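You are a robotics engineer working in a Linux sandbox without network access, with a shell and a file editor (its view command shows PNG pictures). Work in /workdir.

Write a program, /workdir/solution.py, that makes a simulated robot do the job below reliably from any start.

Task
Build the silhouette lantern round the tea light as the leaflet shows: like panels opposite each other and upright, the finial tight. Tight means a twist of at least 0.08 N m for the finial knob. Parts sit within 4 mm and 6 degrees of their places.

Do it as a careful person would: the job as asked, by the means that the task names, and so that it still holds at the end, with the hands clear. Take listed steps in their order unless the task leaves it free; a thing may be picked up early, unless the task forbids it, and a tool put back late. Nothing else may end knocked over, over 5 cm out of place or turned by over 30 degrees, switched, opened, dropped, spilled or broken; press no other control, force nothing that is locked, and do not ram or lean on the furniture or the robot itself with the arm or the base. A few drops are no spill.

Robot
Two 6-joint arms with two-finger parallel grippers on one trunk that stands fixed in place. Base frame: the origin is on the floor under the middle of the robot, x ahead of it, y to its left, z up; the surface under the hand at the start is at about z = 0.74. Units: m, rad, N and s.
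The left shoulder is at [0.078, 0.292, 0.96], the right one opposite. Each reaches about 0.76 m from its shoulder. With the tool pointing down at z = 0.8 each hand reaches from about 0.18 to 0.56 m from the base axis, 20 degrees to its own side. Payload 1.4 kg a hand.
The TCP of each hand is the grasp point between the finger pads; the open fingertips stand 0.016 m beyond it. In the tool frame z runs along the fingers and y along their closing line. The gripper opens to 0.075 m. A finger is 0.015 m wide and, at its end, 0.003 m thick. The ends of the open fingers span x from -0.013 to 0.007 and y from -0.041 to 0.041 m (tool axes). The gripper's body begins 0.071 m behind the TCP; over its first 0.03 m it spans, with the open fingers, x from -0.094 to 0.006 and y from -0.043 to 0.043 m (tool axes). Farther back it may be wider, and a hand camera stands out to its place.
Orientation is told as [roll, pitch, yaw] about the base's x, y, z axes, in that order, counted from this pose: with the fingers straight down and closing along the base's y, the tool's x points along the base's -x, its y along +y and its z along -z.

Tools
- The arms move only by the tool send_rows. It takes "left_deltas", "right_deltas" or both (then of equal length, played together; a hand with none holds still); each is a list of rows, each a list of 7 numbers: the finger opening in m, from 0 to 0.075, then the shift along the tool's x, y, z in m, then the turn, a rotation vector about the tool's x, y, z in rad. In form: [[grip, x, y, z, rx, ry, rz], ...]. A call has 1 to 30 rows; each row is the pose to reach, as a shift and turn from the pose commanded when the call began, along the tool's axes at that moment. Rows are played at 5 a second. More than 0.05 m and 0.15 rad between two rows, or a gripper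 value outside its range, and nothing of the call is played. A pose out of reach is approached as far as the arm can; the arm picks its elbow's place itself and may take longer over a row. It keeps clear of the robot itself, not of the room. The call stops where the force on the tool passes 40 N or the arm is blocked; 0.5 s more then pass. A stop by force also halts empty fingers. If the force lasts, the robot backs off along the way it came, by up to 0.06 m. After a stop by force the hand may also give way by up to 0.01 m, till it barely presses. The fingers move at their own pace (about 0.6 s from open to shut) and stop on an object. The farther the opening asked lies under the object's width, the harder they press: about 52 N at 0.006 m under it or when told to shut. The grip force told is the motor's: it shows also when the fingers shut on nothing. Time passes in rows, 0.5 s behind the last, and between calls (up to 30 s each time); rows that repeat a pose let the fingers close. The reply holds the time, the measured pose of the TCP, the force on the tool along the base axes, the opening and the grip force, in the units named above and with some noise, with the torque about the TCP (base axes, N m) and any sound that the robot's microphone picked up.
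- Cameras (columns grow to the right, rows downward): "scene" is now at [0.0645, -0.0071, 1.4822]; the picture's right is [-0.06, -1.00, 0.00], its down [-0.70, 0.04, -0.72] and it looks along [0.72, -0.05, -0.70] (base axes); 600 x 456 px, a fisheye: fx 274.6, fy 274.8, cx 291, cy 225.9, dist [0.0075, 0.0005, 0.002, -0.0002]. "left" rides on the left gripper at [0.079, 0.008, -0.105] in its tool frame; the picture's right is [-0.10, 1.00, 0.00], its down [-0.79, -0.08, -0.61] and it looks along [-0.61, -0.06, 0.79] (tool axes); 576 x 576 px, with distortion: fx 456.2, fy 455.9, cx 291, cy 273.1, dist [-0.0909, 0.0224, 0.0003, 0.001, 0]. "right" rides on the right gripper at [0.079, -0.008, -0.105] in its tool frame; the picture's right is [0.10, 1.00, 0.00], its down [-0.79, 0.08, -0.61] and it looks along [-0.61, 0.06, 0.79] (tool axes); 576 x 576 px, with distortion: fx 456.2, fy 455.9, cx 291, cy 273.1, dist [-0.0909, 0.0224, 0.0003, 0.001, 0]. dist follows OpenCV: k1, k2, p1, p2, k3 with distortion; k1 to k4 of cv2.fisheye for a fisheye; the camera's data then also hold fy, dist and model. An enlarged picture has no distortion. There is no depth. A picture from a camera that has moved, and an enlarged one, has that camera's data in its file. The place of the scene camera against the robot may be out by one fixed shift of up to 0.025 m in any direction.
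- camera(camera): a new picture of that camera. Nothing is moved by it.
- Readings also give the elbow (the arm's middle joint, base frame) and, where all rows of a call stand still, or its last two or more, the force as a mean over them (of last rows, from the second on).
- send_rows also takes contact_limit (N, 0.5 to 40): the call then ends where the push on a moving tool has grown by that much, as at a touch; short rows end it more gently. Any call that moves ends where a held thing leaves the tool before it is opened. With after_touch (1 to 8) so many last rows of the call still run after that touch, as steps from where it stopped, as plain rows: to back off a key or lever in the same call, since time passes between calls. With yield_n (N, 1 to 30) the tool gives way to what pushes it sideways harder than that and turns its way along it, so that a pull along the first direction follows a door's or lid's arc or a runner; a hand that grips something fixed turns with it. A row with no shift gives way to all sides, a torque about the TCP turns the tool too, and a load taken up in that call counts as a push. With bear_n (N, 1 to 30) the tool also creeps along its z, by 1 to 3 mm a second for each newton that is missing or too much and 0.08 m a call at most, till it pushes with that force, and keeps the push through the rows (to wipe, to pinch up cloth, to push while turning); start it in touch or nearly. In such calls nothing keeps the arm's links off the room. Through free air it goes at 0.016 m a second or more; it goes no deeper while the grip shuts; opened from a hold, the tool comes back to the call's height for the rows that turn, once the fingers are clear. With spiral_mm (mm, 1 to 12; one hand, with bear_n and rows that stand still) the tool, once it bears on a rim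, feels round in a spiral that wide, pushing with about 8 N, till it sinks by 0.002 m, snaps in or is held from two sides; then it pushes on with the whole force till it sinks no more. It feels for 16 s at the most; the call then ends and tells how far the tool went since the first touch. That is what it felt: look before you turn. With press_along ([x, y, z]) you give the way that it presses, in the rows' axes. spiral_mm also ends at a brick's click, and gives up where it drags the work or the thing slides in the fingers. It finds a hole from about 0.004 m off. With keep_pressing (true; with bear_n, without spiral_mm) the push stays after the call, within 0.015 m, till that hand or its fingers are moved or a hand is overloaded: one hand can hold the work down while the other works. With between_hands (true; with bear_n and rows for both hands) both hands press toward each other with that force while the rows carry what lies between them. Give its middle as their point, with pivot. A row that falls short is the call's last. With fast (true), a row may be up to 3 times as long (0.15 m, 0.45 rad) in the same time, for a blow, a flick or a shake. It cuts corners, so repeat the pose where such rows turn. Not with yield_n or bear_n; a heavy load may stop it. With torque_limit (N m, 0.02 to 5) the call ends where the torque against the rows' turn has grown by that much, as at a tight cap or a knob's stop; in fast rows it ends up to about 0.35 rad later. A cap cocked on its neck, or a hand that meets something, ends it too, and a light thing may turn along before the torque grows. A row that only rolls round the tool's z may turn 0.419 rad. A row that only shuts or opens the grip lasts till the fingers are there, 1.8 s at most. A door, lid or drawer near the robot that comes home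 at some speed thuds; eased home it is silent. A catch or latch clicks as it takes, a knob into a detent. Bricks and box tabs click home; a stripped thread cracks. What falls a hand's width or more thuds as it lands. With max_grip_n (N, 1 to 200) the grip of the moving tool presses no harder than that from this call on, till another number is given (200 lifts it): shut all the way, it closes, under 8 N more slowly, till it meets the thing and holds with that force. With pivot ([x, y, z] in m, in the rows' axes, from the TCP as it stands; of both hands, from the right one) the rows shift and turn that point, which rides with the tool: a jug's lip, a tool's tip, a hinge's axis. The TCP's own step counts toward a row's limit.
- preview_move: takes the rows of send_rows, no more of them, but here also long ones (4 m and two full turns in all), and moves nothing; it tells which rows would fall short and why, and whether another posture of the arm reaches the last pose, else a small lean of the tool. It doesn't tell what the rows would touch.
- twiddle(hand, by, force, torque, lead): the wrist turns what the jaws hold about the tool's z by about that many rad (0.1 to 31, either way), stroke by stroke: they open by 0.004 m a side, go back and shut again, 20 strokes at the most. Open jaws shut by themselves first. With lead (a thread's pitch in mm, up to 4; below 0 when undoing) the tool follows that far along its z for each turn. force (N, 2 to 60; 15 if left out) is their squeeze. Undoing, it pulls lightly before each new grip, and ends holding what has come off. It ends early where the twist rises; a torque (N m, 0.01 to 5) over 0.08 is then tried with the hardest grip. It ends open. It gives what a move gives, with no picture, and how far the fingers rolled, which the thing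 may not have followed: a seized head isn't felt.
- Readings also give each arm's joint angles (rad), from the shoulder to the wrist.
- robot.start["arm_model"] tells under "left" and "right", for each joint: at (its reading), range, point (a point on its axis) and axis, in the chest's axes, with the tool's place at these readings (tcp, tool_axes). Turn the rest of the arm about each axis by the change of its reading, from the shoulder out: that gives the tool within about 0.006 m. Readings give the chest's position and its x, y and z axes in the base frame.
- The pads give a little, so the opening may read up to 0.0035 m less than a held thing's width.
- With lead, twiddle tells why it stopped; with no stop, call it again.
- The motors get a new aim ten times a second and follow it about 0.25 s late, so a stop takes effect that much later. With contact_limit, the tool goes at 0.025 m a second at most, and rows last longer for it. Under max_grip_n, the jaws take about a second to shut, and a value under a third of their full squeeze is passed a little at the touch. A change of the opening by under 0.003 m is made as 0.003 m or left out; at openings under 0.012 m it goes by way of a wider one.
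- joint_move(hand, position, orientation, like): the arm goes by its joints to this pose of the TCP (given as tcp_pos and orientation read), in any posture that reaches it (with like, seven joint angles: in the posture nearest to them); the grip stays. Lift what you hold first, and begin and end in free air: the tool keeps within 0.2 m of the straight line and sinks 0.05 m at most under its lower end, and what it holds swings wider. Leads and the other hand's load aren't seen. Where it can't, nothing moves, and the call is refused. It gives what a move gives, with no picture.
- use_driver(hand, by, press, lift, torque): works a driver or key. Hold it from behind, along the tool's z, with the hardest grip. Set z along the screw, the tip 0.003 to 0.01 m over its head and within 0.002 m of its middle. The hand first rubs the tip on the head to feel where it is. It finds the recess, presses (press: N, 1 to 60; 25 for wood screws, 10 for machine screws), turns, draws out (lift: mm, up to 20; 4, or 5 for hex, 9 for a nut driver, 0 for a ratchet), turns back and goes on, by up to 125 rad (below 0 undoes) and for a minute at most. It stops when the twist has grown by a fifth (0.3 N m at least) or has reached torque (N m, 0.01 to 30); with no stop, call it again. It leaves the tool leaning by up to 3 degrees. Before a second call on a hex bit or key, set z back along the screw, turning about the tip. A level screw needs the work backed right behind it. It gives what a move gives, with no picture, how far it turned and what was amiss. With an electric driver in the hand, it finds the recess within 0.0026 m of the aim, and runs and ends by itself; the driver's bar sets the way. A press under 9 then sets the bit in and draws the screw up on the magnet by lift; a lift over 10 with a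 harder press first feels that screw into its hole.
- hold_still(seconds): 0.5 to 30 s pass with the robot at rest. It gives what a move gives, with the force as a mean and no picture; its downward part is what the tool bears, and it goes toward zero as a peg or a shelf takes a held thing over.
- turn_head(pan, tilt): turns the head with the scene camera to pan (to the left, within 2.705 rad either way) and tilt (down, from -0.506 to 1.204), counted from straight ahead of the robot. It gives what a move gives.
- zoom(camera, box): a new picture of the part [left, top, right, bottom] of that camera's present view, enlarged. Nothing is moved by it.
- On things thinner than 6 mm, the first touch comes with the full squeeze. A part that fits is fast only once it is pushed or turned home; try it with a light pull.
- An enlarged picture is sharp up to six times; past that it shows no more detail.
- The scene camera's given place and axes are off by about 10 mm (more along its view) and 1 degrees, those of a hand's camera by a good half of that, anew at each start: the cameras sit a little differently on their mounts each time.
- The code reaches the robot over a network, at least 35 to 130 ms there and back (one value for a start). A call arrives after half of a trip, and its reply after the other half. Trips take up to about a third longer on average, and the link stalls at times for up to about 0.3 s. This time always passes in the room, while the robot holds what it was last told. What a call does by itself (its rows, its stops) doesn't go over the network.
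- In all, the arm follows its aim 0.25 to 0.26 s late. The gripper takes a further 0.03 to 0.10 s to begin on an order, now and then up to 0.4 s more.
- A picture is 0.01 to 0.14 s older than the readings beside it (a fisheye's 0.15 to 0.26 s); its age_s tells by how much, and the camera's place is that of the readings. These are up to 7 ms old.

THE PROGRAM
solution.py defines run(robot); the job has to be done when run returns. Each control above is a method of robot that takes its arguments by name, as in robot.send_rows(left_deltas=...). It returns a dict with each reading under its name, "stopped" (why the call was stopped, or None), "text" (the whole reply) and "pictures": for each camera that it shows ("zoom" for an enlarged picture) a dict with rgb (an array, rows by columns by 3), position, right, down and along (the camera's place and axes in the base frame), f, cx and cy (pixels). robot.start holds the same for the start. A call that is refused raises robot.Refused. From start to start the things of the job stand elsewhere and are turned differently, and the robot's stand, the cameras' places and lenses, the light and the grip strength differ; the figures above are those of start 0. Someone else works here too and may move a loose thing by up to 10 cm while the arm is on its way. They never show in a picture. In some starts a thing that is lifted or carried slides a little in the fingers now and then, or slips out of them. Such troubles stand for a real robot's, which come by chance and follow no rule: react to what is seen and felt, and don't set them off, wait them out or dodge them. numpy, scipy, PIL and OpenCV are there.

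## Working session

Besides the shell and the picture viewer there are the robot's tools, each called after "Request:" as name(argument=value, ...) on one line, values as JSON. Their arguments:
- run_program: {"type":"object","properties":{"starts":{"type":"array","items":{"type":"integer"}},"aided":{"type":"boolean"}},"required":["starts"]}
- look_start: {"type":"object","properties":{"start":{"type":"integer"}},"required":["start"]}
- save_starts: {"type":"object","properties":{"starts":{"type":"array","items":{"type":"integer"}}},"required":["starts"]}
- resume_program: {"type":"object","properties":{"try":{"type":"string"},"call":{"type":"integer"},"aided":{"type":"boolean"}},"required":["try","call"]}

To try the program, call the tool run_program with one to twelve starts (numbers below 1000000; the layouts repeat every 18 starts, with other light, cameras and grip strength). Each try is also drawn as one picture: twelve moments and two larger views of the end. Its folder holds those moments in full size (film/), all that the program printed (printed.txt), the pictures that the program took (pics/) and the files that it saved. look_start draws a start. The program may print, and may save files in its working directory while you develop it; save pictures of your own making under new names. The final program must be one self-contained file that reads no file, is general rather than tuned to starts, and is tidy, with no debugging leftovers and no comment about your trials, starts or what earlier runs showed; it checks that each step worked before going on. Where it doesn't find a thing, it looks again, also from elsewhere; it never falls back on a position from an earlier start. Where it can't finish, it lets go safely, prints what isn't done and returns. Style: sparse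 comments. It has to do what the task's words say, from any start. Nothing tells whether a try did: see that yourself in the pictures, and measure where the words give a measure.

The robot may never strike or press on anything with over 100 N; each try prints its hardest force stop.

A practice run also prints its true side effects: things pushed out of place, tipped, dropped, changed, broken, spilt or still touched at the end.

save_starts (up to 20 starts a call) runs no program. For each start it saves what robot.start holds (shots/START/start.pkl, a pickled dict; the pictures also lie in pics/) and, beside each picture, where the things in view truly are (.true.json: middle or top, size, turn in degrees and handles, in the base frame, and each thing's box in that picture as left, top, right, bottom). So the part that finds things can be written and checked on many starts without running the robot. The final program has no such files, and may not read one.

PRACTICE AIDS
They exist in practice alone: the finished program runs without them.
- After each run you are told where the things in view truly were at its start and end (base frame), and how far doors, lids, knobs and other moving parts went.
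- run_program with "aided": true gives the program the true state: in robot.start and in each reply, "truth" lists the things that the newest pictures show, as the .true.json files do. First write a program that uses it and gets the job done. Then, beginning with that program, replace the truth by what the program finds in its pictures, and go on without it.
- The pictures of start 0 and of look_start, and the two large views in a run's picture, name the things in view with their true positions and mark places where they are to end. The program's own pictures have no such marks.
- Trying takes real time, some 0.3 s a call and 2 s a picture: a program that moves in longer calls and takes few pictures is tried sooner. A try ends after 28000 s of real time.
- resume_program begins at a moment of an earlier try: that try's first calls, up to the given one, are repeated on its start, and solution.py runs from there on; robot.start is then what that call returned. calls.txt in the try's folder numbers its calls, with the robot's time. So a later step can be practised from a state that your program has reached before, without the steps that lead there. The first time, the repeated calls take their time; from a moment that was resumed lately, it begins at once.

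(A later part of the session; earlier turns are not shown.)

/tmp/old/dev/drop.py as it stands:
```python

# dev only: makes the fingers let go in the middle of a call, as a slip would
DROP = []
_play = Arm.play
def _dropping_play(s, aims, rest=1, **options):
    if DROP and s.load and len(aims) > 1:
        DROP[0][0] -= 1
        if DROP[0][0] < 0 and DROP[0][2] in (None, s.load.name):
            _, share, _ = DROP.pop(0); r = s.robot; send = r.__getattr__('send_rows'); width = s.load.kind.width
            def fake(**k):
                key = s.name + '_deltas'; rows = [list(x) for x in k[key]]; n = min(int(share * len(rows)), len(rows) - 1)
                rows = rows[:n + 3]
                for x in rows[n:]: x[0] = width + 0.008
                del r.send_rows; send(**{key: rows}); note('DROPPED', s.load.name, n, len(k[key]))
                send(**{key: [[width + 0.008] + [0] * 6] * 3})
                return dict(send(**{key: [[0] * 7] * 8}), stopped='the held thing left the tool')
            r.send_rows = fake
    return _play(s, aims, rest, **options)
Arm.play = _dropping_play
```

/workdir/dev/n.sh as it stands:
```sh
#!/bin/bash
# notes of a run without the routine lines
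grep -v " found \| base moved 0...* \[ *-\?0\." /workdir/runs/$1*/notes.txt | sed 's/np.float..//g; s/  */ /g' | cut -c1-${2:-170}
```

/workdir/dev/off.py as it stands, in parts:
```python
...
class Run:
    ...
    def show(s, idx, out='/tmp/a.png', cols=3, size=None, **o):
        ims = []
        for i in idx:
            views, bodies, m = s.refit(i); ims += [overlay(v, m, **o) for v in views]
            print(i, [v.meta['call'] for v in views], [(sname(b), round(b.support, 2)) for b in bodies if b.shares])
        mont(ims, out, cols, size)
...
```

```bash
cd /workdir && cat src/g_parts.py src/h_bench.py
```

```text
# ---------------------------------------------------------------- parts, grips and the poses of each fitting

LEANS = (0, 10, 20, 30, 40, 50, -10, -20)
QUARTERS = [turn(k * 90 * DEG * EZ) for k in range(4)]
POST_TILT, ROOF_SEAT, STUD_TOP, HEADROOM = 14, 81 * MM, 55 * MM, 11 * MM


def grips(heights, leans=LEANS, shifts=(0,), yaws=(0,)):
    """Costs and poses of the hand on an upright part, the lowest corner of the fingertips at one of these heights."""
    return [((lean / 35) ** 2 + 0.02 * abs(x) + 0.06 * (z - heights[0]),
             pose(R=turn(yaw * DEG * EZ)) @ pose(np.array([x, 0, z + 7 * abs(np.sin(lean * DEG))]) * MM,
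                                                 upright(0, lean * DEG)) @ pose([0.001, 0, -0.016]))
            for z in heights for lean in leans for x in shifts for yaw in yaws]


def side_grips(places, depth, bias):
    """The same on a part that lies with its y up, at these places along its z and so far below it. bias is
    the cost of the tool's x and z pointing towards the part's top."""
    frames = [(0.03 * abs(z - places[0]), pose(z * MM * EZ, np.c_[EZ, EX, EY])) for z in places]
    return [(first + cost + np.linalg.norm(bias) + (F @ grip)[2, [0, 2]] @ bias, F @ grip)
            for first, F in frames for cost, grip in grips([-depth], (0, 15, 30, 45, -15, -25), yaws=(0, 180))]


class Rest:
    """A way to stand on the board: its pose there, the turn after which it looks the same, a step of that turn,
    and how far the pose is in doubt (mm, mrad)."""

    def __init__(self, T, period, step, spread, stand=None):
        self.T, self.period, self.step, self.spread = T, period * DEG, step * DEG, np.array(spread, float)
        self.stand = stand


RESTS = {
    BASE: [Rest(pose(BASE_HEIGHT * EZ), 90, 2.5, [5, 5, 0.1, 0.1, 0.1, 50])],
    POST: [Rest(pose(), 90, 15, [3, 3, 0.1, 5, 5, 200], Shape([box((-15, 15), (-15, 15), (0, 24))]))],
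    PANEL: [Rest(pose(R=turn(a * DEG * EX)), 180, 3, [3, 3, 0.1, 40, 0.1, 60], HOLDER) for a in (5, -5)],
    ROOF: [Rest(pose(), 90, 3, [5, 5, 0.1, 0.1, 0.1, 50])],
    LIGHT: [Rest(pose(), 0, 1, [5, 5, 0.1, 0.1, 0.1, 0.1]),
            Rest(pose(-2 * MM * EZ, turn(25 * DEG * EY)), 360, 15, [5, 5, 0.1, 50, 50, 0.1])],
    FINIAL: [Rest(pose(), 0, 1, [5, 5, 0.1, 0.1, 0.1, 0.1])],
}


# The play of the posts in their sockets and of the roof on them, and the finial's way down the stud.
SWAYS = {POST: grid([0], [0], [0], span(0.036, 0.004), span(0.036, 0.004), [0]),
         ROOF: grid(span(0.006, 0.001), span(0.006, 0.001), [0], [0], [0], span(0.105, 0.015)),
         FINIAL: grid([0], [0], np.linspace(-7.2, -1, 32) * MM, [0], [0], [0])}
# Ways to slide between the fingers: a little, or far.
SLIPS = [grid(span(0.009, 0.0015), [0], span(0.024, 0.0015), [0], span(0.15, 0.025), [0]),
         grid(span(0.02, 0.002), [0], span(0.034, 0.002) - 0.012, [0], span(0.51, 0.03), [0])]
STRAYS = grid(span(0.021, 0.001), span(0.021, 0.001), [0], [0], [0], [0])


class Kind:
    """count: in the kit; turns: how many turns about z leave it the same; width: between the fingers;
    rise: the lift that frees it; force: of the grip; slack and play: how far its pose is in doubt where it stands
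    and in the hand; stand: how deep it sits in its stand."""

    def __init__(self, shape, count, turns, holds, width, rise, force, slack, play, stand=0):
        self.count, self.stand = count, stand * MM
        self.shape, self.holds, self.width, self.rise, self.force = shape, holds, width * MM, rise * MM, force
        self.turns = [pose(R=turn(2 * np.pi * k / turns * EZ)) for k in range(turns)]
        self.slack, self.play = np.array(slack, float), np.array(play, float)
        self.wide, self.free = min(self.width + 18 * MM, OPEN), min(self.width + 11 * MM, OPEN)


KINDS = {
    "tea light": Kind(LIGHT, 1, 24, grips([8]), 38, 45, 15, [4, 4, 0.7, 5, 5, 0.1], [3, 2, 3, 20, 40, 0.1]),
    "post": Kind(POST, 4, 4, grips([62, 70, 78]), 12, 40, 55, [4, 4, 0.5, 8, 8, 2], [3, 0.7, 3, 8, 30, 0.2], 24),
    "panel": Kind(PANEL, 4, 2, grips([55, 64], (0, 10, 20, 25, 30, 35, 40, 45), range(-14, 15, 7)), 2.4, 34, 45, [3, 3, 0.3, 20, 2, 10],
                  [3, 0.7, 3, 6, 30, 6], 14),
    "roof": Kind(ROOF, 1, 4, grips([33], yaws=range(0, 90, 15)), 28, 45, 45, [4, 4, 1, 5, 5, 30], [3, 3, 3, 30, 30, 30]),
    "finial": Kind(FINIAL, 1, 24, grips([10]), 26, 45, 20, [4, 4, 0.7, 5, 5, 0.1], [3, 2, 3, 15, 40, 0.1]),
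}
LYING = {name: Kind(KINDS[name].shape, 0, 1, holds, width, 45, force, [4, 1.5, 4, 15, 40, 15], [0.5, 3, 3, 120, 8, 8])
         for name, holds, width, force in (("tea light", side_grips([9], 11, (0, 10)), 38, 15),
                                           ("post", side_grips([20, 12, 34, 55, 80, 98], 5, (3, -2)), 12, 40),
                                           ("panel", side_grips([20, 12, 34, 55, 75], 5, (3, -2)), 65, 12),
                                           ("finial", side_grips([16], 8, (0, 10)), 26, 20))}


class Part(Frame):
    """stands: it was found upright on the board or in its stand; lying: it is to be taken, or is held, from the side."""

    def __init__(self, name, T, stands=True, doubtful=False):
        super().__init__(T, shape=KINDS[name].shape)
        self.name, self.stands, self.doubtful = name, stands, doubtful
        self.figure, self.seat, self.fitted, self.lying = None, None, False, False

    @property
    def kind(self):
        return (LYING if self.lying else KINDS)[self.name]

    @property
    def height(self):
        return np.vstack(self.shape.pieces)[:, 2].max()

    def headroom(self, T, up=EZ):
        """The lift that takes the fingertips of a hand at this pose clear over the part."""
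        tips = apply(T, FINGERTIPS)
        return max((corners_of(self) @ up).max() + HEADROOM - (tips @ up).min(), self.kind.rise)


def post_pose(socket, way, slack, height, tilt=POST_TILT):
    """A post leaning towards a corner of its socket, with its low corner slack short of it at a height (mm)."""
    corner = 5.7 * MM * way
    lean = turn(np.cross(EZ, unit(way)) * tilt * DEG)
    return socket @ pose(corner + (height * EZ - slack * way) * MM, lean) @ pose(-corner)


def panel_pose(slot, x, y, z, roll=0, swing=0):
    """A panel with its first corner at x, y, z (mm) of the slot, the other corner raised and swung aside."""
    R = turn(swing * DEG * EZ) @ turn(-roll * DEG * EY)
    return slot @ pose(np.array([x, y, z]) * MM, R) @ pose(32.5 * MM * EX)


def light_uses(base):
    return [([base @ R, nudged(base @ R, 0.04 * EZ)], base @ R) for R in KINDS["tea light"].turns]


def post_uses(base, corner):
    sockets = [base @ pose(corner, R) for R in QUARTERS]
    return [([post_pose(socket, way, 3.5, 40), post_pose(socket, way, 3.5, 5), nudged(socket, -0.02 * EZ)], (socket, way))
            for socket in sockets for way in np.sign(CORNERS)]


def panel_uses(base, side):
    slots = [base @ pose(side * SOCKET, R) for R in QUARTERS if abs(R[:, 0] @ side) < 0.5]
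    return [([slot, panel_pose(slot, -26.5, 0, 100, 12), panel_pose(slot, -32.5, 0, 80)], slot) for slot in slots]


def roof_uses(base):
    seats = [base @ pose(ROOF_SEAT * EZ, R) for R in QUARTERS]
    return [([T, nudged(T, 0.03 * EZ)], T) for T in seats]


def finial_uses(top):
    poses = [top @ R for R in KINDS["finial"].turns]
    return [([nudged(T, 0.02 * EZ), T @ pose(R=turn(-0.7 * EZ)), T @ pose(R=turn(0.7 * EZ))], T) for T in poses]


# ---------------------------------------------------------------- looking and moving

class Bench:
    def __init__(self, robot):
        self.robot = robot
        self.arms = left, right = Arm(robot, "left"), Arm(robot, "right")
        left.twin, right.twin = right, left
        self.things, self.trunk = [], Frame(np.eye(4), shape=TRUNK)
        self.base = self.head = self.board = self.leaflet = None
        self.picks, self.watches = [], []

    def bodies(self):
        return self.things + [arm.hand for arm in self.arms] + [self.trunk]

    def known(self):
        """The bodies that may hide a part."""
        return [b for b in self.bodies() if b.shape not in (BOARD, LEAFLET)]

    def room(self, arm):
        return Room(arm, self.bodies(), arm.twin)

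    def beside(self, arm):
        """The room that the other arm leaves, now and in the poses that it is about to take."""
        other = arm.twin
        room = Room(arm, [], other)
        for q in other.errand:
            room.add_arm(other, q)
        return room

    def set_errand(self, arm, poses):
        arm.twin.errand, arm.errand = [], [q for q in map(arm.joints, poses) if q is not None]

    def travel(self, arm, q):
        if q is None:
            raise Failed("a pose is out of reach")
        if np.abs(q - arm.q).max() < 0.01:
            return
        if Room(arm, self.things).distance(limbs(arm, q) + placed(arm.hand.shape, arm.tool(q))) < -3 * MM:
            raise Failed("no room for the %s arm" % arm.name)
        room = self.room(arm)
        way = room.route(arm.q, q) or room.route(arm.q, q, 0.012)
        if way is None:
            raise Failed("no clear way for the %s arm" % arm.name)
        path = np.vstack([room.steps(a, b) for a, b in zip([arm.q] + way, way)])
        keep = sorted({0, *range(1, len(path), 2), *range(max(len(path) - 3, 0), len(path))})
        if np.abs(q - arm.q).max() > 0.4:
            arm.patch = np.eye(4)
        if not arm.follow(list(path[keep])):
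            raise Failed("the %s arm was stopped on its way" % arm.name)

    def park(self, arm):
        self.travel(arm, arm.home)

    def go(self, arm, T):
        """Takes the hand to a pose, after the other arm has made way if it has to."""
        q = arm.joints(T)
        if q is not None and (self.beside(arm).clearance(q) < 0.015 or self.room(arm).route(arm.q, q) is None):
            with suppress(Failed):
                self.park(arm.twin)
        self.travel(arm, q)

    def measure(self, views, free, reach, fixed=()):
        """Fits the frames in free, each within its spread, to the edges of those and the fixed bodies."""
        for frame, spread in free.items():
            frame.spread = np.asarray(spread, float) * MM
        shown = [b for b in [*free, *fixed] if b.shape and len(b.shape.edges)]
        fit(views, self.known(), reach, [(v, b) for v in views for b in shown])
        for frame in free:
            frame.spread = None
        return min(b.support for b in shown)

    def anchor(self, arm, reach=0.012, spread=(10, 10, 10, 30, 30, 30)):
        """Finds the hand's true pose from the base in its picture."""
        view = arm.view(corners_of(self.base), reach + 0.004)
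        if self.measure([view], {arm.hand: spread}, reach, [self.base]) < 0.5:
            arm.note(arm.reply)
            return False
        arm.learn(self.base.support > 0.8 and self.base.shares[view][1] > 90)
        return True

    def gauge(self, arm):
        """Measures the first joint's backlash: how far the hand stays behind on turning to and fro."""
        lags = []
        for way in (1, -1):
            arm.follow([arm.q + way * k * np.eye(6)[0] for k in (0.02, 0.035, 0.04)])
            expected = arm.modelled(arm.q, arm.errors)
            view = arm.view(corners_of(self.base), 0.012)
            if self.measure([view], {arm.hand: [3, 3, 3, 10, 10, 10]}, 0.008, [self.base]) > 0.7:
                seen = apply(expected @ inv(arm.hand.T), self.base.T[:3, 3]) - arm.points[0]
                lags.append(np.arctan2(seen[1], seen[0]) * arm.axes[0, 2])
        arm.lash = np.clip((lags[0] - lags[1]) / 2, 0, 0.012) if len(lags) == 2 else 0.003
        arm.sightings, arm.bearing = [], np.inf
        arm.note(arm.reply)
        self.anchor(arm)

    def lookouts(self, arm, point, distances, clear=0.035, count=400):
        """Clear joint positions from which the hand's camera has a point in view."""
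        room, rng, found = self.room(arm), np.random.default_rng(0), []
        bearing = np.arctan2(*(point - arm.points[0])[1::-1])
        for _ in range(count):
            yaw, lean, roll, up, aside = rng.uniform([-70, -10, -15, 18, -14], [70, 60, 15, 32, 14]) * DEG
            R = upright(bearing + yaw, lean) @ turn(roll * EX)
            sight = unit(np.array([-np.tan(up), np.tan(aside), 1]))
            q = arm.joints(pose(point - R @ (arm.eye.T[:3, 3] + rng.uniform(*distances) * sight), R), margin=0.08)
            if q is not None and room.clearance(q) > clear:
                found.append(q)
        return found

    def unseen(self, arm, q, points, owner=None):
        """The share of these points that the hand's camera would miss from there."""
        hand = Frame(arm.tool(q), shape=arm.hand.shape)
        eye = hand.T @ arm.eye.T
        P = apply(inv(eye), points)
        missed = np.abs(P[:, :2]).max(1) > 0.56 * P[:, 2]
        for body in self.bodies():
            if body is not owner and body.shape is not BOARD:
                missed |= ray_hits(eye[:3, 3], points, hand if body is arm.hand else body, 0) < 0.97
        return missed.mean()

    def marks(self):
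        return apply(self.base.T, np.r_[CORNERS, 1.5 * np.array(CORNERS)] + 2 * MM * EZ)

    def tune(self, arm):
        """Learns how the arm's readings are off, from looks at the base in widely different postures."""
        point, visited = self.base.T[:3, 3], [arm.q]
        for _ in range(10):
            first = not arm.sightings
            found = [q for q in self.lookouts(arm, point, (0.22, 0.42), 0.049 if len(arm.sightings) < 2 else 0.035)
                     if unit(apply(arm.tool(q), arm.eye.T[:3, 3]) - point)[2] > 0.48
                     and min(np.abs(q - v).max() for v in visited) > 0.1 and self.unseen(arm, q, self.marks()) < 0.2]
            if len(arm.sightings) >= 6 or not found:
                break
            if first:
                visited.append(max(found, key=lambda q: arm.tool(q)[2, 3] + 0.3 * min(arm.leeway(q), 0.3)))
            else:
                visited.append(max(found, key=lambda q: min(np.linalg.norm(q - v) for v in visited[1:])))
            try:
                self.travel(arm, visited[-1])
            except Failed:
                continue
            if self.anchor(arm, *((0.06, (25, 25, 25, 80, 80, 80)) if first else (0.02,))) and first:
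                self.gauge(arm)
        self.park(arm)
        if len(arm.sightings) < 3:
            raise Failed("the %s hand's camera doesn't find the base" % arm.name)

    def watch(self, worker, points, tried=()):
        """Brings the other hand's camera to where it sees these points across the worker's own view."""
        arm, middle = worker.twin, points.mean(0)
        room = self.beside(arm)
        own = unit((middle - worker.eye.world()[:3, 3]) * [1, 1, 0])
        if arm.grip < OPEN:
            arm.set_grip(OPEN)

        def fault(q):
            way = middle - apply(arm.tool(q), arm.eye.T[:3, 3])
            return (self.unseen(arm, q, points) + 0.7 * self.unseen(arm, q, self.marks()) + 0.5 * np.linalg.norm(way)
                    + 0.5 * (unit(way * [1, 1, 0]) @ own) ** 2 + 0.3 * abs(unit(way)[2] + 0.5)
                    + 300 * max(0, 0.05 - room.distance(placed(arm.hand.shape, arm.tool(q)) + limbs(arm, q))) ** 2
                    + 0.2 * sum(np.abs(q - t).max() < 0.4 for t in tried))

        found = self.lookouts(arm, (middle + self.base.T[:3, 3]) / 2, (0.26, 0.46), count=600)
        for cost, q in sorted((fault(q), tuple(q)) for q in found)[:6]:
            if fault(arm.q) < cost + 0.12:
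                return
            try:
                self.travel(arm, np.array(q))
            except Failed:
                continue
            self.anchor(arm)
            note("watch", len(found), cost, self.base.support)
            return
        raise Failed("no place to watch from")

    def locate(self, arm, view, body, reach):
        """Finds the hand's pose from a body in its picture, if enough of that shows."""
        before = arm.hand.T
        for wider, support, hits in ((1, 0.5, 20), (4, 0.65, 70)):
            spread = wider * np.array([3, 3, 3, 8, 8, 8])
            if self.measure([view], {arm.hand: spread}, wider * reach, [body]) > support and body.shares[view][0] > hits:
                return True
            arm.hand.T = before
        return False

    def look(self, points, free=None, held=None):
        """Pictures of both hands: finds the hands from the base, then the free bodies and the held part."""
        free = {**{arm.hand: [1, 1, 1, 3, 3, 3] for arm in self.arms}, **(free or {})}
        shots = {arm.view(np.r_[corners_of(self.base)[1::2], points], 0.008): arm for arm in self.arms}
        views, sure = list(shots), [view for view, arm in shots.items() if self.locate(arm, view, self.base, 0.005)]
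        if not sure:
            raise Failed("the base isn't where it was")
        for body in [b for b in free if b.shape in SWAYS and b.seat is not None]:
            body.T = body.seat
            body.T = inv(body.parent.world()) @ seek(sure, body, self.known(), body.world() @ SWAYS[body.shape])[0]
            if body.shape is ROOF:
                self.measure(sure, {body: free[body]}, 0.002)
                sure += [view for view, arm in shots.items() if view not in sure and self.locate(arm, view, body, 0.008)]
        if held:
            free[held] = held.kind.play / 2
        self.measure(views, free, 0.0025, [self.base])
        if held:
            self.follow_slip(views, free, held)
        for arm in self.arms:
            arm.learn(False)

    def follow_slip(self, views, free, held):
        """Takes the held part to have slid, or its hand to be elsewhere, where that suits the pictures better."""
        hand, bodies = held.parent, self.known()
        pairs = [(v, b) for v in views for b in (held, self.base) if b.shares.get(v, (0, 0))[1] > 15]
        watcher, = [v for v in views if v.eye.parent is not hand]
        hits, count = held.shares.get(watcher, (0, 0))

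        def state():
            score = np.mean([seek([v], b, bodies, b.world()[None])[1] for v, b in pairs]) if pairs else 0
            return score, [(b, b.T, b.support) for b in free]

        def restore(frames):
            for body, T, support in frames:
                body.T, body.support = T, support

        def slid(slips):
            hold = pose(inv(held.T)[:3, 3] * [1, 0, 1])
            found, score = seek(views, held, bodies, held.world() @ hold @ slips @ inv(hold))
            if np.abs(gap(held.world(), found)[:3]).max() < 2 * MM or score < seek(views, held, bodies, held.world()[None])[1] - 0.02:
                return False
            held.T = inv(hand.T) @ found
            self.measure(views, free, 0.002, [self.base])
            return True

        def strayed(shifts):
            axes = pose(R=watcher.eye.world()[:3, :3])
            hand.T = seek([watcher], held, bodies, axes @ shifts @ inv(axes) @ held.world())[0] @ inv(held.T)
            self.measure(views, {**free, hand: [3, 3, 3, 6, 6, 6]}, 0.003, [self.base])
            return True

        score, first = state()
        best = score + 0.015, first
        for guess, ways, wanted in ((slid, SLIPS[0], True), (strayed, STRAYS, hits < 0.6 * count), (slid, SLIPS[1], held.support < 0.6)):
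            restore(first)
            if wanted and guess(ways):
                note("slid?", guess.__name__, score, state()[0], gap(first[list(free).index(hand)][1], hand.T)[:3] * 1000, twist_of(inv(first[list(free).index(held)][1]) @ held.T) * 1000)
                best = max(best, state(), key=lambda s: s[0])
        restore(best[1])

    def open_room(self, arm, part):
        return Room(arm, [b for b in self.things if b is not part and b.shape not in (BOARD, HOLES)] + [self.trunk])

    def best_use(self, room, part, grip, uses):
        costs = [(room.troubles([P @ grip for P in use[0]], part.kind.free), use) for use in uses]
        return min(costs, key=lambda t: t[0])

    def plan(self, part, uses, arms):
        """The least awkward arm, turn of the part, grip and use, or None; a use has poses that the part is to take."""
        best, kind = (np.inf, None), part.kind
        for arm in arms:
            room = self.open_room(arm, part)
            for first, grip in sorted(kind.holds, key=lambda g: g[0]):
                if first >= best[0]:
                    break
                take = put = np.inf, None
                for R in kind.turns:
                    T = part.T @ R @ grip
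                    reach = np.linalg.norm(T[:3, 3] - arm.points[1])
                    if reach < 0.66 and abs(T[2, 1]) < 0.7 and off_the_board(T, kind.wide):
                        poses = [nudged(T, h * EZ) for h in np.linspace(0.006 * part.lying, part.headroom(T), 3)]
                        tried = sum(a is arm and np.linalg.norm(gap(P, T) * LEVER) < 0.03 for a, P in self.picks)
                        cost = 3 * reach + 20 * T[2, 1] ** 2 + tried + room.troubles(poses, kind.wide)
                        take = min(take, (cost, R), key=lambda t: t[0])
                if first + take[0] < best[0]:
                    put = self.best_use(room, part, grip, uses)
                if first + take[0] + put[0] < best[0]:
                    best = first + take[0] + put[0], (arm, take[1], grip, put[1])
        return best[1]
```

```bash
cd /workdir && cat src/i_carry.py src/j_run.py; cat dev/t14.py
```

```text
# ---------------------------------------------------------------- taking, handing over and setting down

class Handler(Finder):
    def spot(self, arm, part, enough=0.45):
        """Finds a part from the hand that hovers over it or holds it; if need be, at another height."""
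        view, before, start = arm.view(corners_of(part), 0.018), part.T, part.world()
        spread, best = part.kind.play if part.parent else part.kind.slack, (0, before)
        lines = [span(2.6 * s, step) if s > 2 * step else [0] for s, step in zip(spread * MM, (0.0012,) * 3 + (0.014,) * 3)]
        if part.kind is KINDS["panel"]:
            lines[0], lines[3] = span(0.006, 0.002), span(0.12, 0.02)
        for lines[2] in (lines[2], span(0.006, 0.002)):
            if best[0] < 0.65:
                part.T = before
                part.T = before @ inv(start) @ seek([view], part, self.known(), start @ grid(*lines))[0]
                best = max(best, (self.measure([view], {part: spread}, 0.002), part.T), key=lambda b: b[0])
        support, part.T = best
        note("spot", part.name, support, twist_of(inv(before) @ part.T) * 1000)
        if support < enough:
            part.T, part.doubtful = before, not part.parent
            raise Failed("the %s isn't where it was" % part.name)

    def take(self, part, uses):
        """Has a hand hold the part for one of its uses; tells the arm and that use's place."""
        if part.lying:
            self.right(part, uses)
        for arm in self.arms:
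            if arm.load is part:
                poses, place = self.best_use(self.open_room(arm, part), part, inv(part.T), uses)[1]
                break
        else:
            part.T, part.parent, part.seat = part.world(), None, None
            plan = self.plan(part, uses, self.arms)
            if plan is None:
                raise Failed("no way to take and place the " + part.name)
            arm, R, grip, (poses, place) = plan
            self.pick(part, arm, R, grip)
        self.set_errand(arm, [P @ inv(part.T) for P in poses])
        return arm, place

    def pick(self, part, arm, R, grip):
        part.T = part.T @ R
        self.picks.append((arm, part.T @ grip))
        arm.set_grip(part.kind.wide, max_grip_n=part.kind.force)
        above = part.headroom(part.T @ grip) * EZ
        self.go(arm, nudged(part.T @ grip, above))
        self.spot(arm, part)
        self.grasp(arm, part, part.kind, grip, above)
        arm.rise(part.kind.rise + 0.005)
        if part.kind.stand:
            # So high that the foot is out of its stand however far the part slides.
            arm.rise(above[2] - HEADROOM + part.kind.stand - part.kind.rise)
        self.get_clear(arm, 2 * MM)

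    def grasp(self, arm, part, kind, grip, above):
        """Comes down on a part from above, shuts the fingers on it and takes it for the hand's load."""
        goal = part.world() @ grip
        if arm.reach(nudged(goal, above), 2.5 * MM) > 7 * MM:
            raise Failed("the hand doesn't get over the " + part.name)
        there = arm.reach(goal, 1.5 * MM) < 7 * MM
        miss = twist_of(inv(arm.hand.T) @ goal)
        if there:
            arm.set_grip(0)
            arm.play([], rest=3)
        note("take", arm.name, np.round(np.arcsin(grip[0, 2]) / DEG), miss * 1000, arm.width)
        if not there or not max(kind.width - 0.006, 0.0006) < arm.width < kind.width + 0.002:
            arm.set_grip(kind.wide)
            arm.slide(nudged(arm.hand.T, above))
            raise Failed("the fingers don't get hold of the " + part.name)
        part.T = twist(miss if part.shape is ROOF else miss * [1, 0, 1, 0, 1, 0]) @ inv(grip)
        part.parent, arm.load, arm.girth = arm.hand, part, kind.width

    def release(self, arm):
        arm.relax()
        part = arm.unload()
        arm.set_grip(part.kind.free)
        arm.rise(part.headroom(arm.hand.T))

    def get_clear(self, arm, margin=0.012):
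        if arm.grip == 0 and not arm.load:
            arm.set_grip(min(arm.width + 0.015, OPEN))
        for _ in range(6):
            if self.room(arm).clearance(arm.q) < margin:
                arm.rise(0.02)

    def right(self, part, uses):
        """Takes a lying part from the side. A long one is handed to the other hand, which takes it from the top;
        a short one, or one that can't be handed over, is set down in the open."""
        holds = {arm: self.holds_for(arm, part, uses) if part.shape in (POST, PANEL) else [] for arm in self.arms}
        if not part.parent:
            givers, anywhere = [arm for arm in self.arms if holds[arm.twin]], [([], None)]
            plan = self.plan(part, anywhere, givers) or self.plan(part, anywhere, self.arms)
            if plan is None:
                self.draw_out(part)
                raise Failed("the %s lay where it couldn't be taken" % part.name)
            self.pick(part, *plan[:3])
        giver, = [arm for arm in self.arms if arm.load is part]
        self.spot(giver, part)
        meeting = self.meeting(giver, holds[giver.twin])
        if meeting is None:
            self.set_down(giver)
            raise Failed("the %s is to be taken anew" % part.name)
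        self.hand_over(giver, *meeting)

    def plan_drawing(self, part):
        """An arm, its pose on a lying part and a level shift that brings the part into the open."""
        rng, best, corners = np.random.default_rng(), (np.inf, None), np.vstack(part.shape.pieces)
        rooms, shifts = [self.open_room(arm, part) for arm in self.arms], []
        for angle, length in product(span(np.pi, np.pi / 12), (0.05, 0.08)):
            shift = length * turn(angle * EZ)[0]
            clear = [rooms[0].distance(placed(part.shape, nudged(part.T, k * shift))) for k in np.linspace(0, 1, 5)]
            if min(clear) > min(clear[0], 0.004) - 2 * MM:
                stray = np.abs(apply(inv(self.board.T), corners_of(part).mean(0) + shift)[:2]) - BOARD_HALF
                shifts.append((100 * (0.05 - clear[-1]) + 10 * length + 30 * max(stray.max(), 0), shift))
        for _ in range(3000 * bool(shifts)):
            room, (cost, shift) = rooms[rng.integers(2)], shifts[rng.integers(len(shifts))]
            along, yaw, lean, roll = rng.uniform([0.1, -2, -0.3, -0.5], [0.9, 2, 0.9, 0.5])
            point = apply(part.T, [0, corners[:, 1].max(), along * part.height])
            R, lever = upright(yaw, lean) @ turn(roll * EX), point - corners_of(part).mean(0)
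            T = pose(point - R @ max(FINGERTIPS, key=lambda tip: -R[2] @ tip), R)
            cost += lean ** 2 + roll ** 2 + 30 * np.linalg.norm(lever) - 30 * lever @ unit(shift)
            if cost < best[0] and off_the_board(T, 0):
                cost += room.troubles([nudged(T, d) for d in (0.04 * EZ, 0.004 * EZ, shift / 2, shift)], 0)
                best = min(best, (cost, (room.arm, inv(part.T) @ T, shift)), key=lambda b: b[0])
        note("draw", best[0], best[1] and (best[1][0].name, best[1][1][:3, 2:].T, best[1][2]))
        return best[1]

    def draw_out(self, part):
        """Draws a lying part along the board, under the shut fingertips."""
        plan = self.plan_drawing(part)
        if plan:
            arm, hold, shift = plan
            arm.set_grip(0, max_grip_n=10)
            self.go(arm, nudged(part.T @ hold, 0.04 * EZ))
            self.spot(arm, part)
            T, part.doubtful = part.T @ hold, True
            if arm.reach(nudged(T, 0.01 * EZ), 1.5 * MM) < 7 * MM:
                arm.press(between(arm.hand.T, T, 5), ANY, -4 * EZ, ANY)
                arm.press(between(T, nudged(T, shift), 12), ANY, unit(shift) - 4 * EZ, -4 * EZ)
            arm.rise(0.04)

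    def holds_for(self, arm, part, uses):
        """The best few grips from the top with which an arm could fit a part, and their costs."""
        room, stand_in = self.open_room(arm, part), Part(part.name, part.T)
        holds = [(cost + self.best_use(room, stand_in, grip, uses)[0], grip) for cost, grip in stand_in.kind.holds]
        return sorted((hold for hold in holds if hold[0] < np.inf), key=lambda hold: hold[0])[:8]

    def meeting(self, giver, holds):
        """Joint positions of the giver, a turn of its load and the other hand's grip, at which both are at ease
        and the part shows apart from the giver's hand."""
        part, taker, rng = giver.load, giver.twin, np.random.default_rng()
        kind, best = KINDS[part.name], (np.inf, None)
        own, room = Room(giver, self.things + [self.trunk]), self.open_room(taker, part)
        for _ in range(500 * bool(holds)):
            x, y, z, yaw, lean, roll = rng.uniform([0.25, -0.1, 0.88, -2, 0, -0.8], [0.45, 0.15, 1.05, 0.3, 1.4, 0.8])
            T = pose([x, y * giver.side, z], upright(yaw * giver.side, lean) @ turn(roll * EX))
            q = giver.joints(T, margin=0.15)
            if q is None or own.clearance(q) < 0.035:
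                continue
            P, hand = T @ part.T, Frame(T, shape=giver.hand.shape)
            near, axis = Room(taker, [hand]), apply(P, np.linspace(0, part.height, 12)[:, None] * EZ)
            for (cost, grip), R in product(holds, kind.turns):
                H, cost = P @ R @ grip, cost + own.trouble(T, giver.width)
                if cost < best[0] and H[:3, 2] @ unit(H[:3, 3] - taker.points[1]) > 0.2:
                    hover = nudged(H, 0.06 * P[:3, 2])
                    hits = ray_hits(apply(hover, taker.eye.T[:3, 3]), axis, hand, 6 * MM)
                    cost += room.troubles([H, hover], kind.wide) + 5 * np.mean(hits < (np.inf if part.shape.black else 1)) ** 2
                    apart = near.clearance(taker.joints(H), kind.wide) if cost < best[0] else 0
                    if apart > 0.012 and cost + 0.06 / apart < best[0]:
                        best = cost + 0.06 / apart, (q, R, grip)
        note("meeting", best[0], best[1] and giver.tool(best[1][0])[:3, 2:].T)
        return best[1]

    def hand_over(self, giver, q, R, grip):
        part, taker = giver.load, giver.twin
        kind, wide = KINDS[part.name], part.kind.wide
        self.park(taker)
        self.travel(giver, q)
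        with suppress(Failed):
            self.spot(giver, part, 0.8)
        grip, up = R @ grip, part.world()[:3, 2]
        above = part.headroom(part.world() @ grip, up) * up
        taker.set_grip(kind.wide, max_grip_n=kind.force)
        self.travel(taker, taker.joints(nudged(part.world() @ grip, above)))
        for _ in range(2):
            taker.reach(nudged(part.world() @ grip, above), 2.5 * MM)
            if not self.locate(taker, taker.view(corners_of(part), 0.018), part, 0.008):
                raise Failed("the %s isn't seen in the other hand" % part.name)
            note("meet", part.support, gap(taker.tool(taker.q), taker.hand.T) * 1000)
            taker.learn(False)
        self.grasp(taker, part, kind, grip, above)
        part.T, part.lying, giver.load = part.T @ R, False, None
        giver.set_grip(wide)
        giver.slide(giver.hand.T @ pose(-0.04 * EZ))
        self.park(giver)

    def set_down(self, arm):
        """Sets the load down on a free spot of the board: a short part as upright as can be, a long one
        flat and pointing ahead."""
        part, rng, best = arm.load, np.random.default_rng(), (np.inf, None)
        room, corners = self.open_room(arm, part), np.vstack(part.shape.pieces)
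        for _ in range(4000):
            x, y, yaw, lean = rng.uniform([*(0.04 - BOARD_HALF), -2, -0.6], [*(BOARD_HALF - 0.04), 2, 0.9])
            P = pose(R=upright(yaw, lean)) @ part.T
            P[:3, 3] = apply(self.board.T, [x, y, -(corners @ P[2, :3]).min()]) - P[:3, :3] @ corners.mean(0) * [1, 1, 0]
            tilt, T = np.arccos(P[2, 2].clip(-1, 1)), P @ inv(part.T)
            if part.shape in (POST, PANEL):
                fault = abs(P[2, 2]) + 0.2 * (1 - P[0, 2])
            else:
                fault = tilt if tilt < 0.45 else 1.3 + abs(P[2, 2]) + 0.3 * P[0, 2]
            cost = 10 * fault + 5 * abs(P[1, 3]) + 20 * max(0, 0.17 - np.linalg.norm(gap(P, self.base.T)[:2]))
            if cost < best[0] and off_the_board(T, part.kind.free):
                cost += 0.03 / max(room.distance(placed(part.shape, P)) - 0.01, 1e-6)
                if cost < best[0]:
                    best = min(best, (cost + room.troubles([T, nudged(T, 0.05 * EZ)], part.kind.free), P), key=lambda b: b[0])
        if best[0] > 100:
            raise Failed("no place to set the %s down" % part.name)
        note("set down", best[0], best[1][:3, 3] * 1000, best[1][:3, 2])
        self.go(arm, nudged(best[1], 0.05 * EZ) @ inv(part.T))
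        arm.push(nudged(best[1], -2 * MM * EZ), 10, ANY, -EZ, ANY)
        self.release(arm)


# ---------------------------------------------------------------- the job

class Step:
    def __init__(self, name, fit, *place, figure=None):
        self.name, self.fit, self.place, self.figure = name, fit, place, figure
        self.part, self.failures = None, 0

    def __str__(self):
        return "%s %s" % (self.figure, self.name) if self.figure else self.name


class Job(Fitter):
    def __init__(self, robot):
        super().__init__(robot)
        self.steps = [Step("tea light", self.fit_light),
                      *(Step("post", self.fit_post, corner) for corner in CORNERS),
                      *(Step("panel", self.fit_panel, side, figure="fir") for side in (EX, -EX)),
                      *(Step("panel", self.fit_panel, side, figure="butterfly") for side in (EY, -EY)),
                      Step("roof", self.fit_roof), Step("finial", self.fit_finial)]

    def pending(self):
        return [step for step in self.steps if step.part is None or not step.part.fitted]

    def prepare(self):
        self.first_survey()
        for arm in self.arms:
            self.park(arm)
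            if not arm.calibrate():
                self.travel(arm, arm.wide)
                if not arm.calibrate():
                    raise Failed("the %s hand's camera doesn't show its fingers" % arm.name)
        for arm in self.arms:
            self.tune(arm)
            note("tuned", len(arm.sightings), arm.lash, arm.errors * 1000)
        self.trunk.T = pose(np.mean([arm.errors[6:9] for arm in self.arms], 0))

    def attempt(self, step):
        """Fits the part in the hand, else one that has fallen, as long as there is hope for that, else the next in line."""
        def order(part):
            x, y, _ = part.world()[:3, 3] - self.base.T[:3, 3]
            return part.parent is None, part.stands == (step.failures < 6), -y if step.name == "post" else -x

        for arm in self.arms:
            if arm.load and (arm.load.name != step.name or step.failures == 5):
                self.set_down(arm)
        part = min(self.loose(step.name, step.figure), key=order)
        step.fit(part, *step.place)
        step.part, self.picks, self.watches = part, [], []

    def recover(self):
        for arm in self.arms:
            self.get_clear(arm)
        self.survey()

    def build(self):
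        troubled = False
        while self.pending():
            step = self.pending()[0]
            try:
                if troubled:
                    self.recover()
                self.attempt(step)
                troubled = False
            except (Failed, self.robot.Refused) as trouble:
                note("TROUBLE", str(trouble))
                troubled, step.failures = True, step.failures + 1
                if step.failures == 9:
                    raise

    def leave(self):
        """Sets down what the hands hold and takes them away from the work."""
        for arm in self.arms:
            for action in (self.get_clear, self.set_down) * bool(arm.load) + (self.get_clear, self.park):
                try:
                    action(arm)
                except (Failed, self.robot.Refused) as trouble:
                    print("The %s arm: %s." % (arm.name, trouble))


def run(robot):
    job = Job(robot)
    try:
        job.prepare()
        job.build()
    except (Failed, robot.Refused) as trouble:
        print("Stopped: %s. Not fitted: %s." % (trouble, ", ".join(map(str, job.pending()))))
    job.leave()
from dev.off import *
import re, multiprocessing as mp
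np.set_printoptions(precision=1,suppress=True,linewidth=200)
def cases(pat):
    r=Run(pat)
    return [(pat,int(m[1])-2,m[2]) for l in open(r.dir+'/notes.txt') for m in [re.search(r' f(\d+) examined (.*)',l)] if m]
RUNS={}
def one(c):
    pat,i,old=c; r=RUNS.setdefault(pat,None) or Run(pat); RUNS[pat]=r
    views,bodies,reach,k=r.load(r.fits[i]); part=k['pairs'][0][1]
    job=Finder.__new__(Finder); job.things=[b for b in bodies if b.shape is not TRUNK and not getattr(b.shape,'made',None)]
    job.base=next(b for b in bodies if b.shape is BASE); job.bodies=lambda: bodies
    for v in views: v.eye.spread=None
    part.spread=None
    job.two_views=lambda p: views
    out=[]; globals()['note']=lambda *w: out.append(w)
    import dev.off as o; o.note=lambda *w: out.append(w)
    ok=job.examine(part,[b for b in job.things if b in job.known() and b is not part])
    w=[x for x in out if x[0]=='examined'][0]
    return '%s f%d %s %s mid %s axis %s | old %s'%(pat[-2:],i,ok,w[2],(corners_of(part).mean(0)-job.base.T[:3,3])*1000,part.T[:3,2]*10,re.sub(r'np.float64| +',' ',old)[:34])
if __name__=='__main__':
    C=[c for p in sys.argv[2:] for c in cases(p)]; C=C[eval('np.s_[%s]'%sys.argv[1])]
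    with mp.Pool(2) as P:
        for s in P.imap(one,C): print(s,flush=True)
```

```bash
cd /workdir && cat dev/off.py; cat dev/main.py; cat dev/drop.py; cat build.sh
```

```text
import glob, sys, json, os
sys.path.insert(0, '/workdir')
for _f in sorted(glob.glob('/workdir/src/*.py')) + ['/workdir/dev/harness.py']: exec(compile(open(_f).read(), _f, 'exec'))
from mont import mont
from builtins import print
class Run:
    def __init__(s, pat):
        s.dir = sorted(glob.glob('/workdir/runs/' + pat + '*'))[-1]
        s.__dict__.update(pickle.load(open(s.dir + '/log.pkl', 'rb')))
        s.pics = [(json.load(open(f)), f[:-5] + '.png') for f in sorted(glob.glob(s.dir + '/pics/*zoom.json'), key=lambda f: int(os.path.basename(f).split('_')[0]))]
        metas = [e[2]['pictures']['zoom'] for e in s.log if e[0] == 'zoom']
        s.file = {m['call']: p[1] for m, p in zip(metas[::-1], s.pics[::-1])}; s.meta = {m['call']: m for m in metas}
    def picture(s, call, m=None): return dict(m or s.meta[call], rgb=np.array(Image.open(s.file.get(call) or '%s/%s.png' % (s.dir, call)).convert('RGB')))
    def load(s, b):
        cache = {}
        def loader(m, eye):
            if (m['call'], id(eye)) not in cache: cache[m['call'], id(eye)] = View(s.picture(m['call'], m), eye)
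            return cache[m['call'], id(eye)]
        Up.loader = loader; return loads(b)
    def refit(s, i, **o):
        views, bodies, reach, k = s.load(s.fits[i]); m = _fit(views, bodies, reach, **k)
        return views, bodies, m
    def show(s, idx, out='/tmp/a.png', cols=3, size=None, **o):
        ims = []
        for i in idx:
            views, bodies, m = s.refit(i); ims += [overlay(v, m, **o) for v in views]
            print(i, [v.meta['call'] for v in views], [(sname(b), round(b.support, 2)) for b in bodies if b.shares])
        mont(ims, out, cols, size)
def job_at(r, call):
    k = max((v[0], n) for n, v in r.states.items() if v[0] <= call)[1]; job = r.load(r.states[k][1]); n0 = r.states[k][0]
    off = len(r.log) - 1 - int([l for l in open(r.dir + '/notes.txt') if l.startswith('calls')][0].split()[1])
    for e in r.log[n0 + off:call + off + 1]:
        if 'left_tcp_pos' in e[2]:
            for a in job.arms: a.note(e[2])
    return job
rawfit = _fit
def note(*w): pass

_attempt = Job.attempt
def _logged_attempt(s, *a):
    key = '%d' % (s.steps.index(a[0]))
    while key in STATES: key += '+'
    checkpoint(key, s); return _attempt(s, *a)
Job.attempt = _logged_attempt
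_recover = Job.recover
def _logged_recover(s):
    STATES['r%d' % s.robot.n] = (s.robot.n, dumps(s)); return _recover(s)
Job.recover = _logged_recover
_panorama = panorama
def panorama(robot):
    p = _panorama(robot); Image.fromarray(p['rgb']).save('pano%d.png' % robot.n); p['call'] = 'pano%d' % robot.n; return p
def dev_main(robot):
    if 'STATE' in globals():
        job = restore(robot)
    else:
        job = Job(robot); job.prepare()
    try:
        job.build(); note('DONE', robot.t)
    except Stop:
        note('STOP')
    except Failed as e:
        note('GIVE UP', str(e))
    job.leave()
class Stop(Exception): pass
_build_attempt = Job.attempt
def _stopping_attempt(s, *a):
    if s.steps.index(a[0]) >= globals().get('STOP', 99): raise Stop()
    return _build_attempt(s, *a)
Job.attempt = _stopping_attempt

# dev only: makes the fingers let go in the middle of a call, as a slip would. DROP rows: [step, nth play with load, share]
DROP = []
_play = Arm.play
CUR = [0]
_drop_attempt = Job.attempt
def _attempt_noting_step(s, step):
    CUR[0] = s.steps.index(step)
    if not DROP and globals().get('RANDOM') and not STATES.get('drops'):
        rng = np.random.default_rng(); STATES['drops'] = (0, b'')
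        for group in RANDOM: DROP.append([int(rng.choice(group)), int(rng.random() < .65), rng.uniform(.15, .95)])
        note('DROPS', DROP)
    return _drop_attempt(s, step)
Job.attempt = _attempt_noting_step
def _dropping_play(s, aims, rest=1, **options):
    if DROP and s.load and len(aims) > 1 and DROP[0][0] == CUR[0]:
        DROP[0][1] -= 1
        if DROP[0][1] < 0:
            _, _, share = DROP.pop(0); r = s.robot; send = r.__getattr__('send_rows'); width = s.load.kind.width
            def fake(**k):
                key = s.name + '_deltas'; rows = [list(x) for x in k[key]]; n = min(int(share * len(rows)), len(rows) - 1)
                rows = rows[:n + 3]
                for x in rows[n:]: x[0] = width + 0.008
                TRUE[:] = [(s, s.command @ twist(np.array(rows[-1][1:])), s.motors), (s.twin, s.twin.command, s.twin.aim)]
                del r.send_rows; send(**{key: rows}); note('DROPPED', s.load.name, n, len(k[key]))
                send(**{key: [[width + 0.008] + [0] * 6] * 3})
                return dict(send(**{key: [[0] * 7] * 8}), stopped='the held thing left the tool')
            r.send_rows = fake
    try: return _play(s, aims, rest, **options)
    finally:
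        for a, command, aim in TRUE: a.command, a.aim = command, a.inverse(command, a.motors)
        TRUE.clear()
TRUE = []
Arm.play = _dropping_play
#!/bin/bash
# ./build.sh            -> final solution.py ; ./build.sh exp.py -> dev build with harness + experiment
cd /workdir
if [ -z "$1" ]; then cat src/*.py | grep -v '^ *note(' > solution.py; else cat src/*.py dev/harness.py "$@" > solution.py; fi
python3 -m py_compile solution.py && wc -l solution.py
```

```bash
cd /workdir && dev/n.sh 038_start124 170 | sed -n 1,75p; OMP_NUM_THREADS=1 PYTHONPATH=/workdir python3 - <<'E'
from dev.off import *
r=Run('038_start124')
r.show([79,83,84],cols=3)
E
```

```text
 12 f0 base [473.8 -15.5 775.1 -0. -0. -19.7] leaflet [156.3 14.7 -35.1 8.5 261.7 -25.6]
 44 f15 tuned 6 0.0038 [ 7.7 6.3 2.4 -0.2 -30.2 -19.6 6.3 13.3 1.1 2.9 0.9 -2.3 0.5 2.2 0.1]
 63 f24 tuned 6 0.0024 [-22.3 4.7 -11.9 -38.6 -12.7 31.2 -16.8 8. 0.9 2. 0.1 -1.2 -1.1 0.5 0.7]
## checkpoint 0 call 63 t 158.0
 66 f25 spot tea light 0.68 [-2.7 3.4 -1. 6.7 4.8 -0. ]
 71 f25 take left -10.0 [ 0.7 0.7 -0.9 1. 2.8 2.4] 0.0365
 76 f26 watch 19 0.77 0.98
 85 f32 line up [-1.6 1.3 -3.2] [5.2 3.3 1.4] 0.74
 88 f35 line up [-0.77 -0.68 -0.29] [ 0.9 4.1 -1.1] 0.76
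 91 f39 slid? strayed 0.77 0.76 [ 0.01 0.02 -0.01] [ 0.01 0.01 -0.04 0.2 -0.07 0. ]
 91 f39 light down [-0.6 -0.1 2.3 -5. 2.1 -0.9]
 96 f42 confirm tea light 0.61 [-0.6 -0.2 -0.4 7. -3.6 0. ]
## checkpoint 1 call 96 t 210.6
 99 f43 spot post 0.89 [-4.6 -1. -0.1 3.4 -0.6 0.3]
 103 f43 take left 30.0 [-1. -0.3 -0.3 0.9 -6.7 -4. ] 0.0115
 112 f49 line up [-1.7 1.8 -0.6] [7.2 7.2 1.2] 0.92
 118 f52 fit_post [-0.8 -0.8 -5.3] [-175.6 -176.7 0.2] 0.91
 123 f55 fit_post [ 0.5 0.1 -19.6] [0.7 8.4 2.5] 0.91
 128 f58 confirm post 0.9 [-0.1 -0.2 0.3 -1. 0.8 0. ]
## checkpoint 2 call 128 t 263.0
 131 f59 spot post 0.79 [ 0.3 -2.6 -0.3 -4.1 -1.1 0.3]
 138 f59 take left 20.0 [-0.2 0.3 -1.4 -0.4 2. -2.5] 0.0115
 143 f60 watch 60 0.24 0.97
 149 f66 line up [1.5 1.1 0.9] [ 8.1 -6.7 -1.9] 0.94
 155 f69 fit_post [-0.4 -0.3 -3.2] [-171.6 -171.2 -4.4] 0.94
 159 f72 fit_post [ 0.3 0.1 -19.5] [ 1.7 3.2 -0.9] 0.94
 164 f75 confirm post 0.93 [-0.1 0.1 0.3 -0.4 -2.5 -0. ]
## checkpoint 3 call 164 t 323.4
 167 f76 spot post 0.88 [-3.8 -0.5 0.3 2.6 -0.3 -0.1]
 173 f76 take left 20.0 [ 2. 0. -0.6 -0.9 8.1 -0.4] 0.0115
 [call 177 send_rows] stopped in row 11 (left hand): the held thing left the tool; the commanded pose is now the measured one | stopped in row 11 (left hand): the held th
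 177 f76 TROUBLE the post has slipped out of the fingers
 195 f76 base moved [-0.6 0.4 -0. 0. 0. 2.3]
## checkpoint 3+ call 195 t 369.4
 207 f76 tumbled post 0.56 [431.7 71. 749.5] 0.0486
 216 f80 examined post [(0.6), (0.61)] [-74.4 65.8 -31.3] -0.0093
 222 f84 examined post [(0.59), (0.6)] [ 17.8 121.8 -29.6] -0.0103
 222 f84 ends [((0.07859652), None), ((0.018420532), None)]
 225 f86 spot post 0.56 [ -6.2 -3.1 9.6 21.9 1.2 -48.7]
 229 f86 take left 0.0 [-0.7 0.4 12.8 2.2 -0.8 0.4] 0.0294
 231 f86 TROUBLE the fingers don't get hold of the post
 245 f86 base moved [-0.6 0.5 -0. 0. 0. 2.4]
## checkpoint 3++ call 245 t 483.2
 256 f86 tumbled post 0.56 [430.4 70.7 751.1] 0.0498
 265 f90 examined post [(0.68), (0.81)] [-74. 69.1 -31.7] -0.0189
 265 f90 ends [((0.041227974), None), ((0.06947187), None)]
 268 f91 spot post 0.78 [-3.9 -1. 4.5 -9.1 6.1 -4.3]
 272 f91 take left 0.0 [ 5.5 -0.6 9.5 -1.1 7.5 -10.6] 0.0298
 274 f91 TROUBLE the fingers don't get hold of the post
 288 f91 base moved [-0.6 0.4 -0. 0. 0. 2.2]
## checkpoint 3+++ call 288 t 581.3
 299 f91 tumbled post 0.55 [430. 70.7 751.3] 0.0461
 308 f95 examined post [(0.74), (0.58)] [-74.9 65.7 -27.8] -0.0176
 314 f99 examined post [(0.62), (0.63)] [ 20.4 119.5 -36.9] -0.0593
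 314 f99 ends [((0.05611695), None), ((0.012188004), None)]
 319 f100 spot post 0.87 [-11.3 -8.9 -16.6 32.3 -41.8 -77.7]
 323 f100 take right 0.0 [21.1 -3.4 17.8 3.9 27.9 -0.4] 0.0301
 325 f100 TROUBLE the fingers don't get hold of the post
 341 f100 base moved [-0.5 0.5 -0. 0. 0. 1.5]
## checkpoint 3++++ call 341 t 708.7
 353 f100 tumbled post 0.58 [430.3 73.5 750.5] -0.0133
 362 f104 examined post [(0.72), (0.61)] [-73.7 68.9 -27.7] -0.0131
 368 f108 examined post [(0.63), (0.69)] [-74.7 64.4 -28.2] 0.0072
 368 f108 ends [((0.022078434), None), ((0.07303777), None)]
 371 f110 spot post 0.46 [ -0.9 0.6 3.4 7.2 -42.9 2.6]
 376 f110 take left 0.0 [ 0.4 1.3 6.3 -7.7 -3.5 0.5] 0.0118
 378 f111 spot post 0.96 [ 0. 8.2 -0.3 -15.9 0.6 -0.4]
 378 f111 meeting 9.92 [[ 0.1 -0.9 -0.4]
 [ 0.3 0.1 1. ]]
 380 f112 spot post 0.96 [ 0. -0.5 -0.8 34.3 -0.8 -2. ]
 383 f113 meet 0.8 [ 2. 1.2 -1.5 1.2 -4.2 -1.9]
 385 f114 meet 0.91 [-0.3 1.3 -1.3 1.1 0.9 -1.9]
 389 f114 take right 0.0 [-0.8 0.7 -0.1 -0.1 -1.5 -1.5] 0.0115
 396 f115 watch 105 0.24 0.94
 402 f121 line up [-0.41 0.68 -0.95] [0.5 2.3 7.9] 0.95
79 [211, 216] [('POST', np.float64(0.61))]
83 [219, 222] [('POST', np.float64(0.6))]
84 [225] [('POST', np.float64(0.51))]
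```

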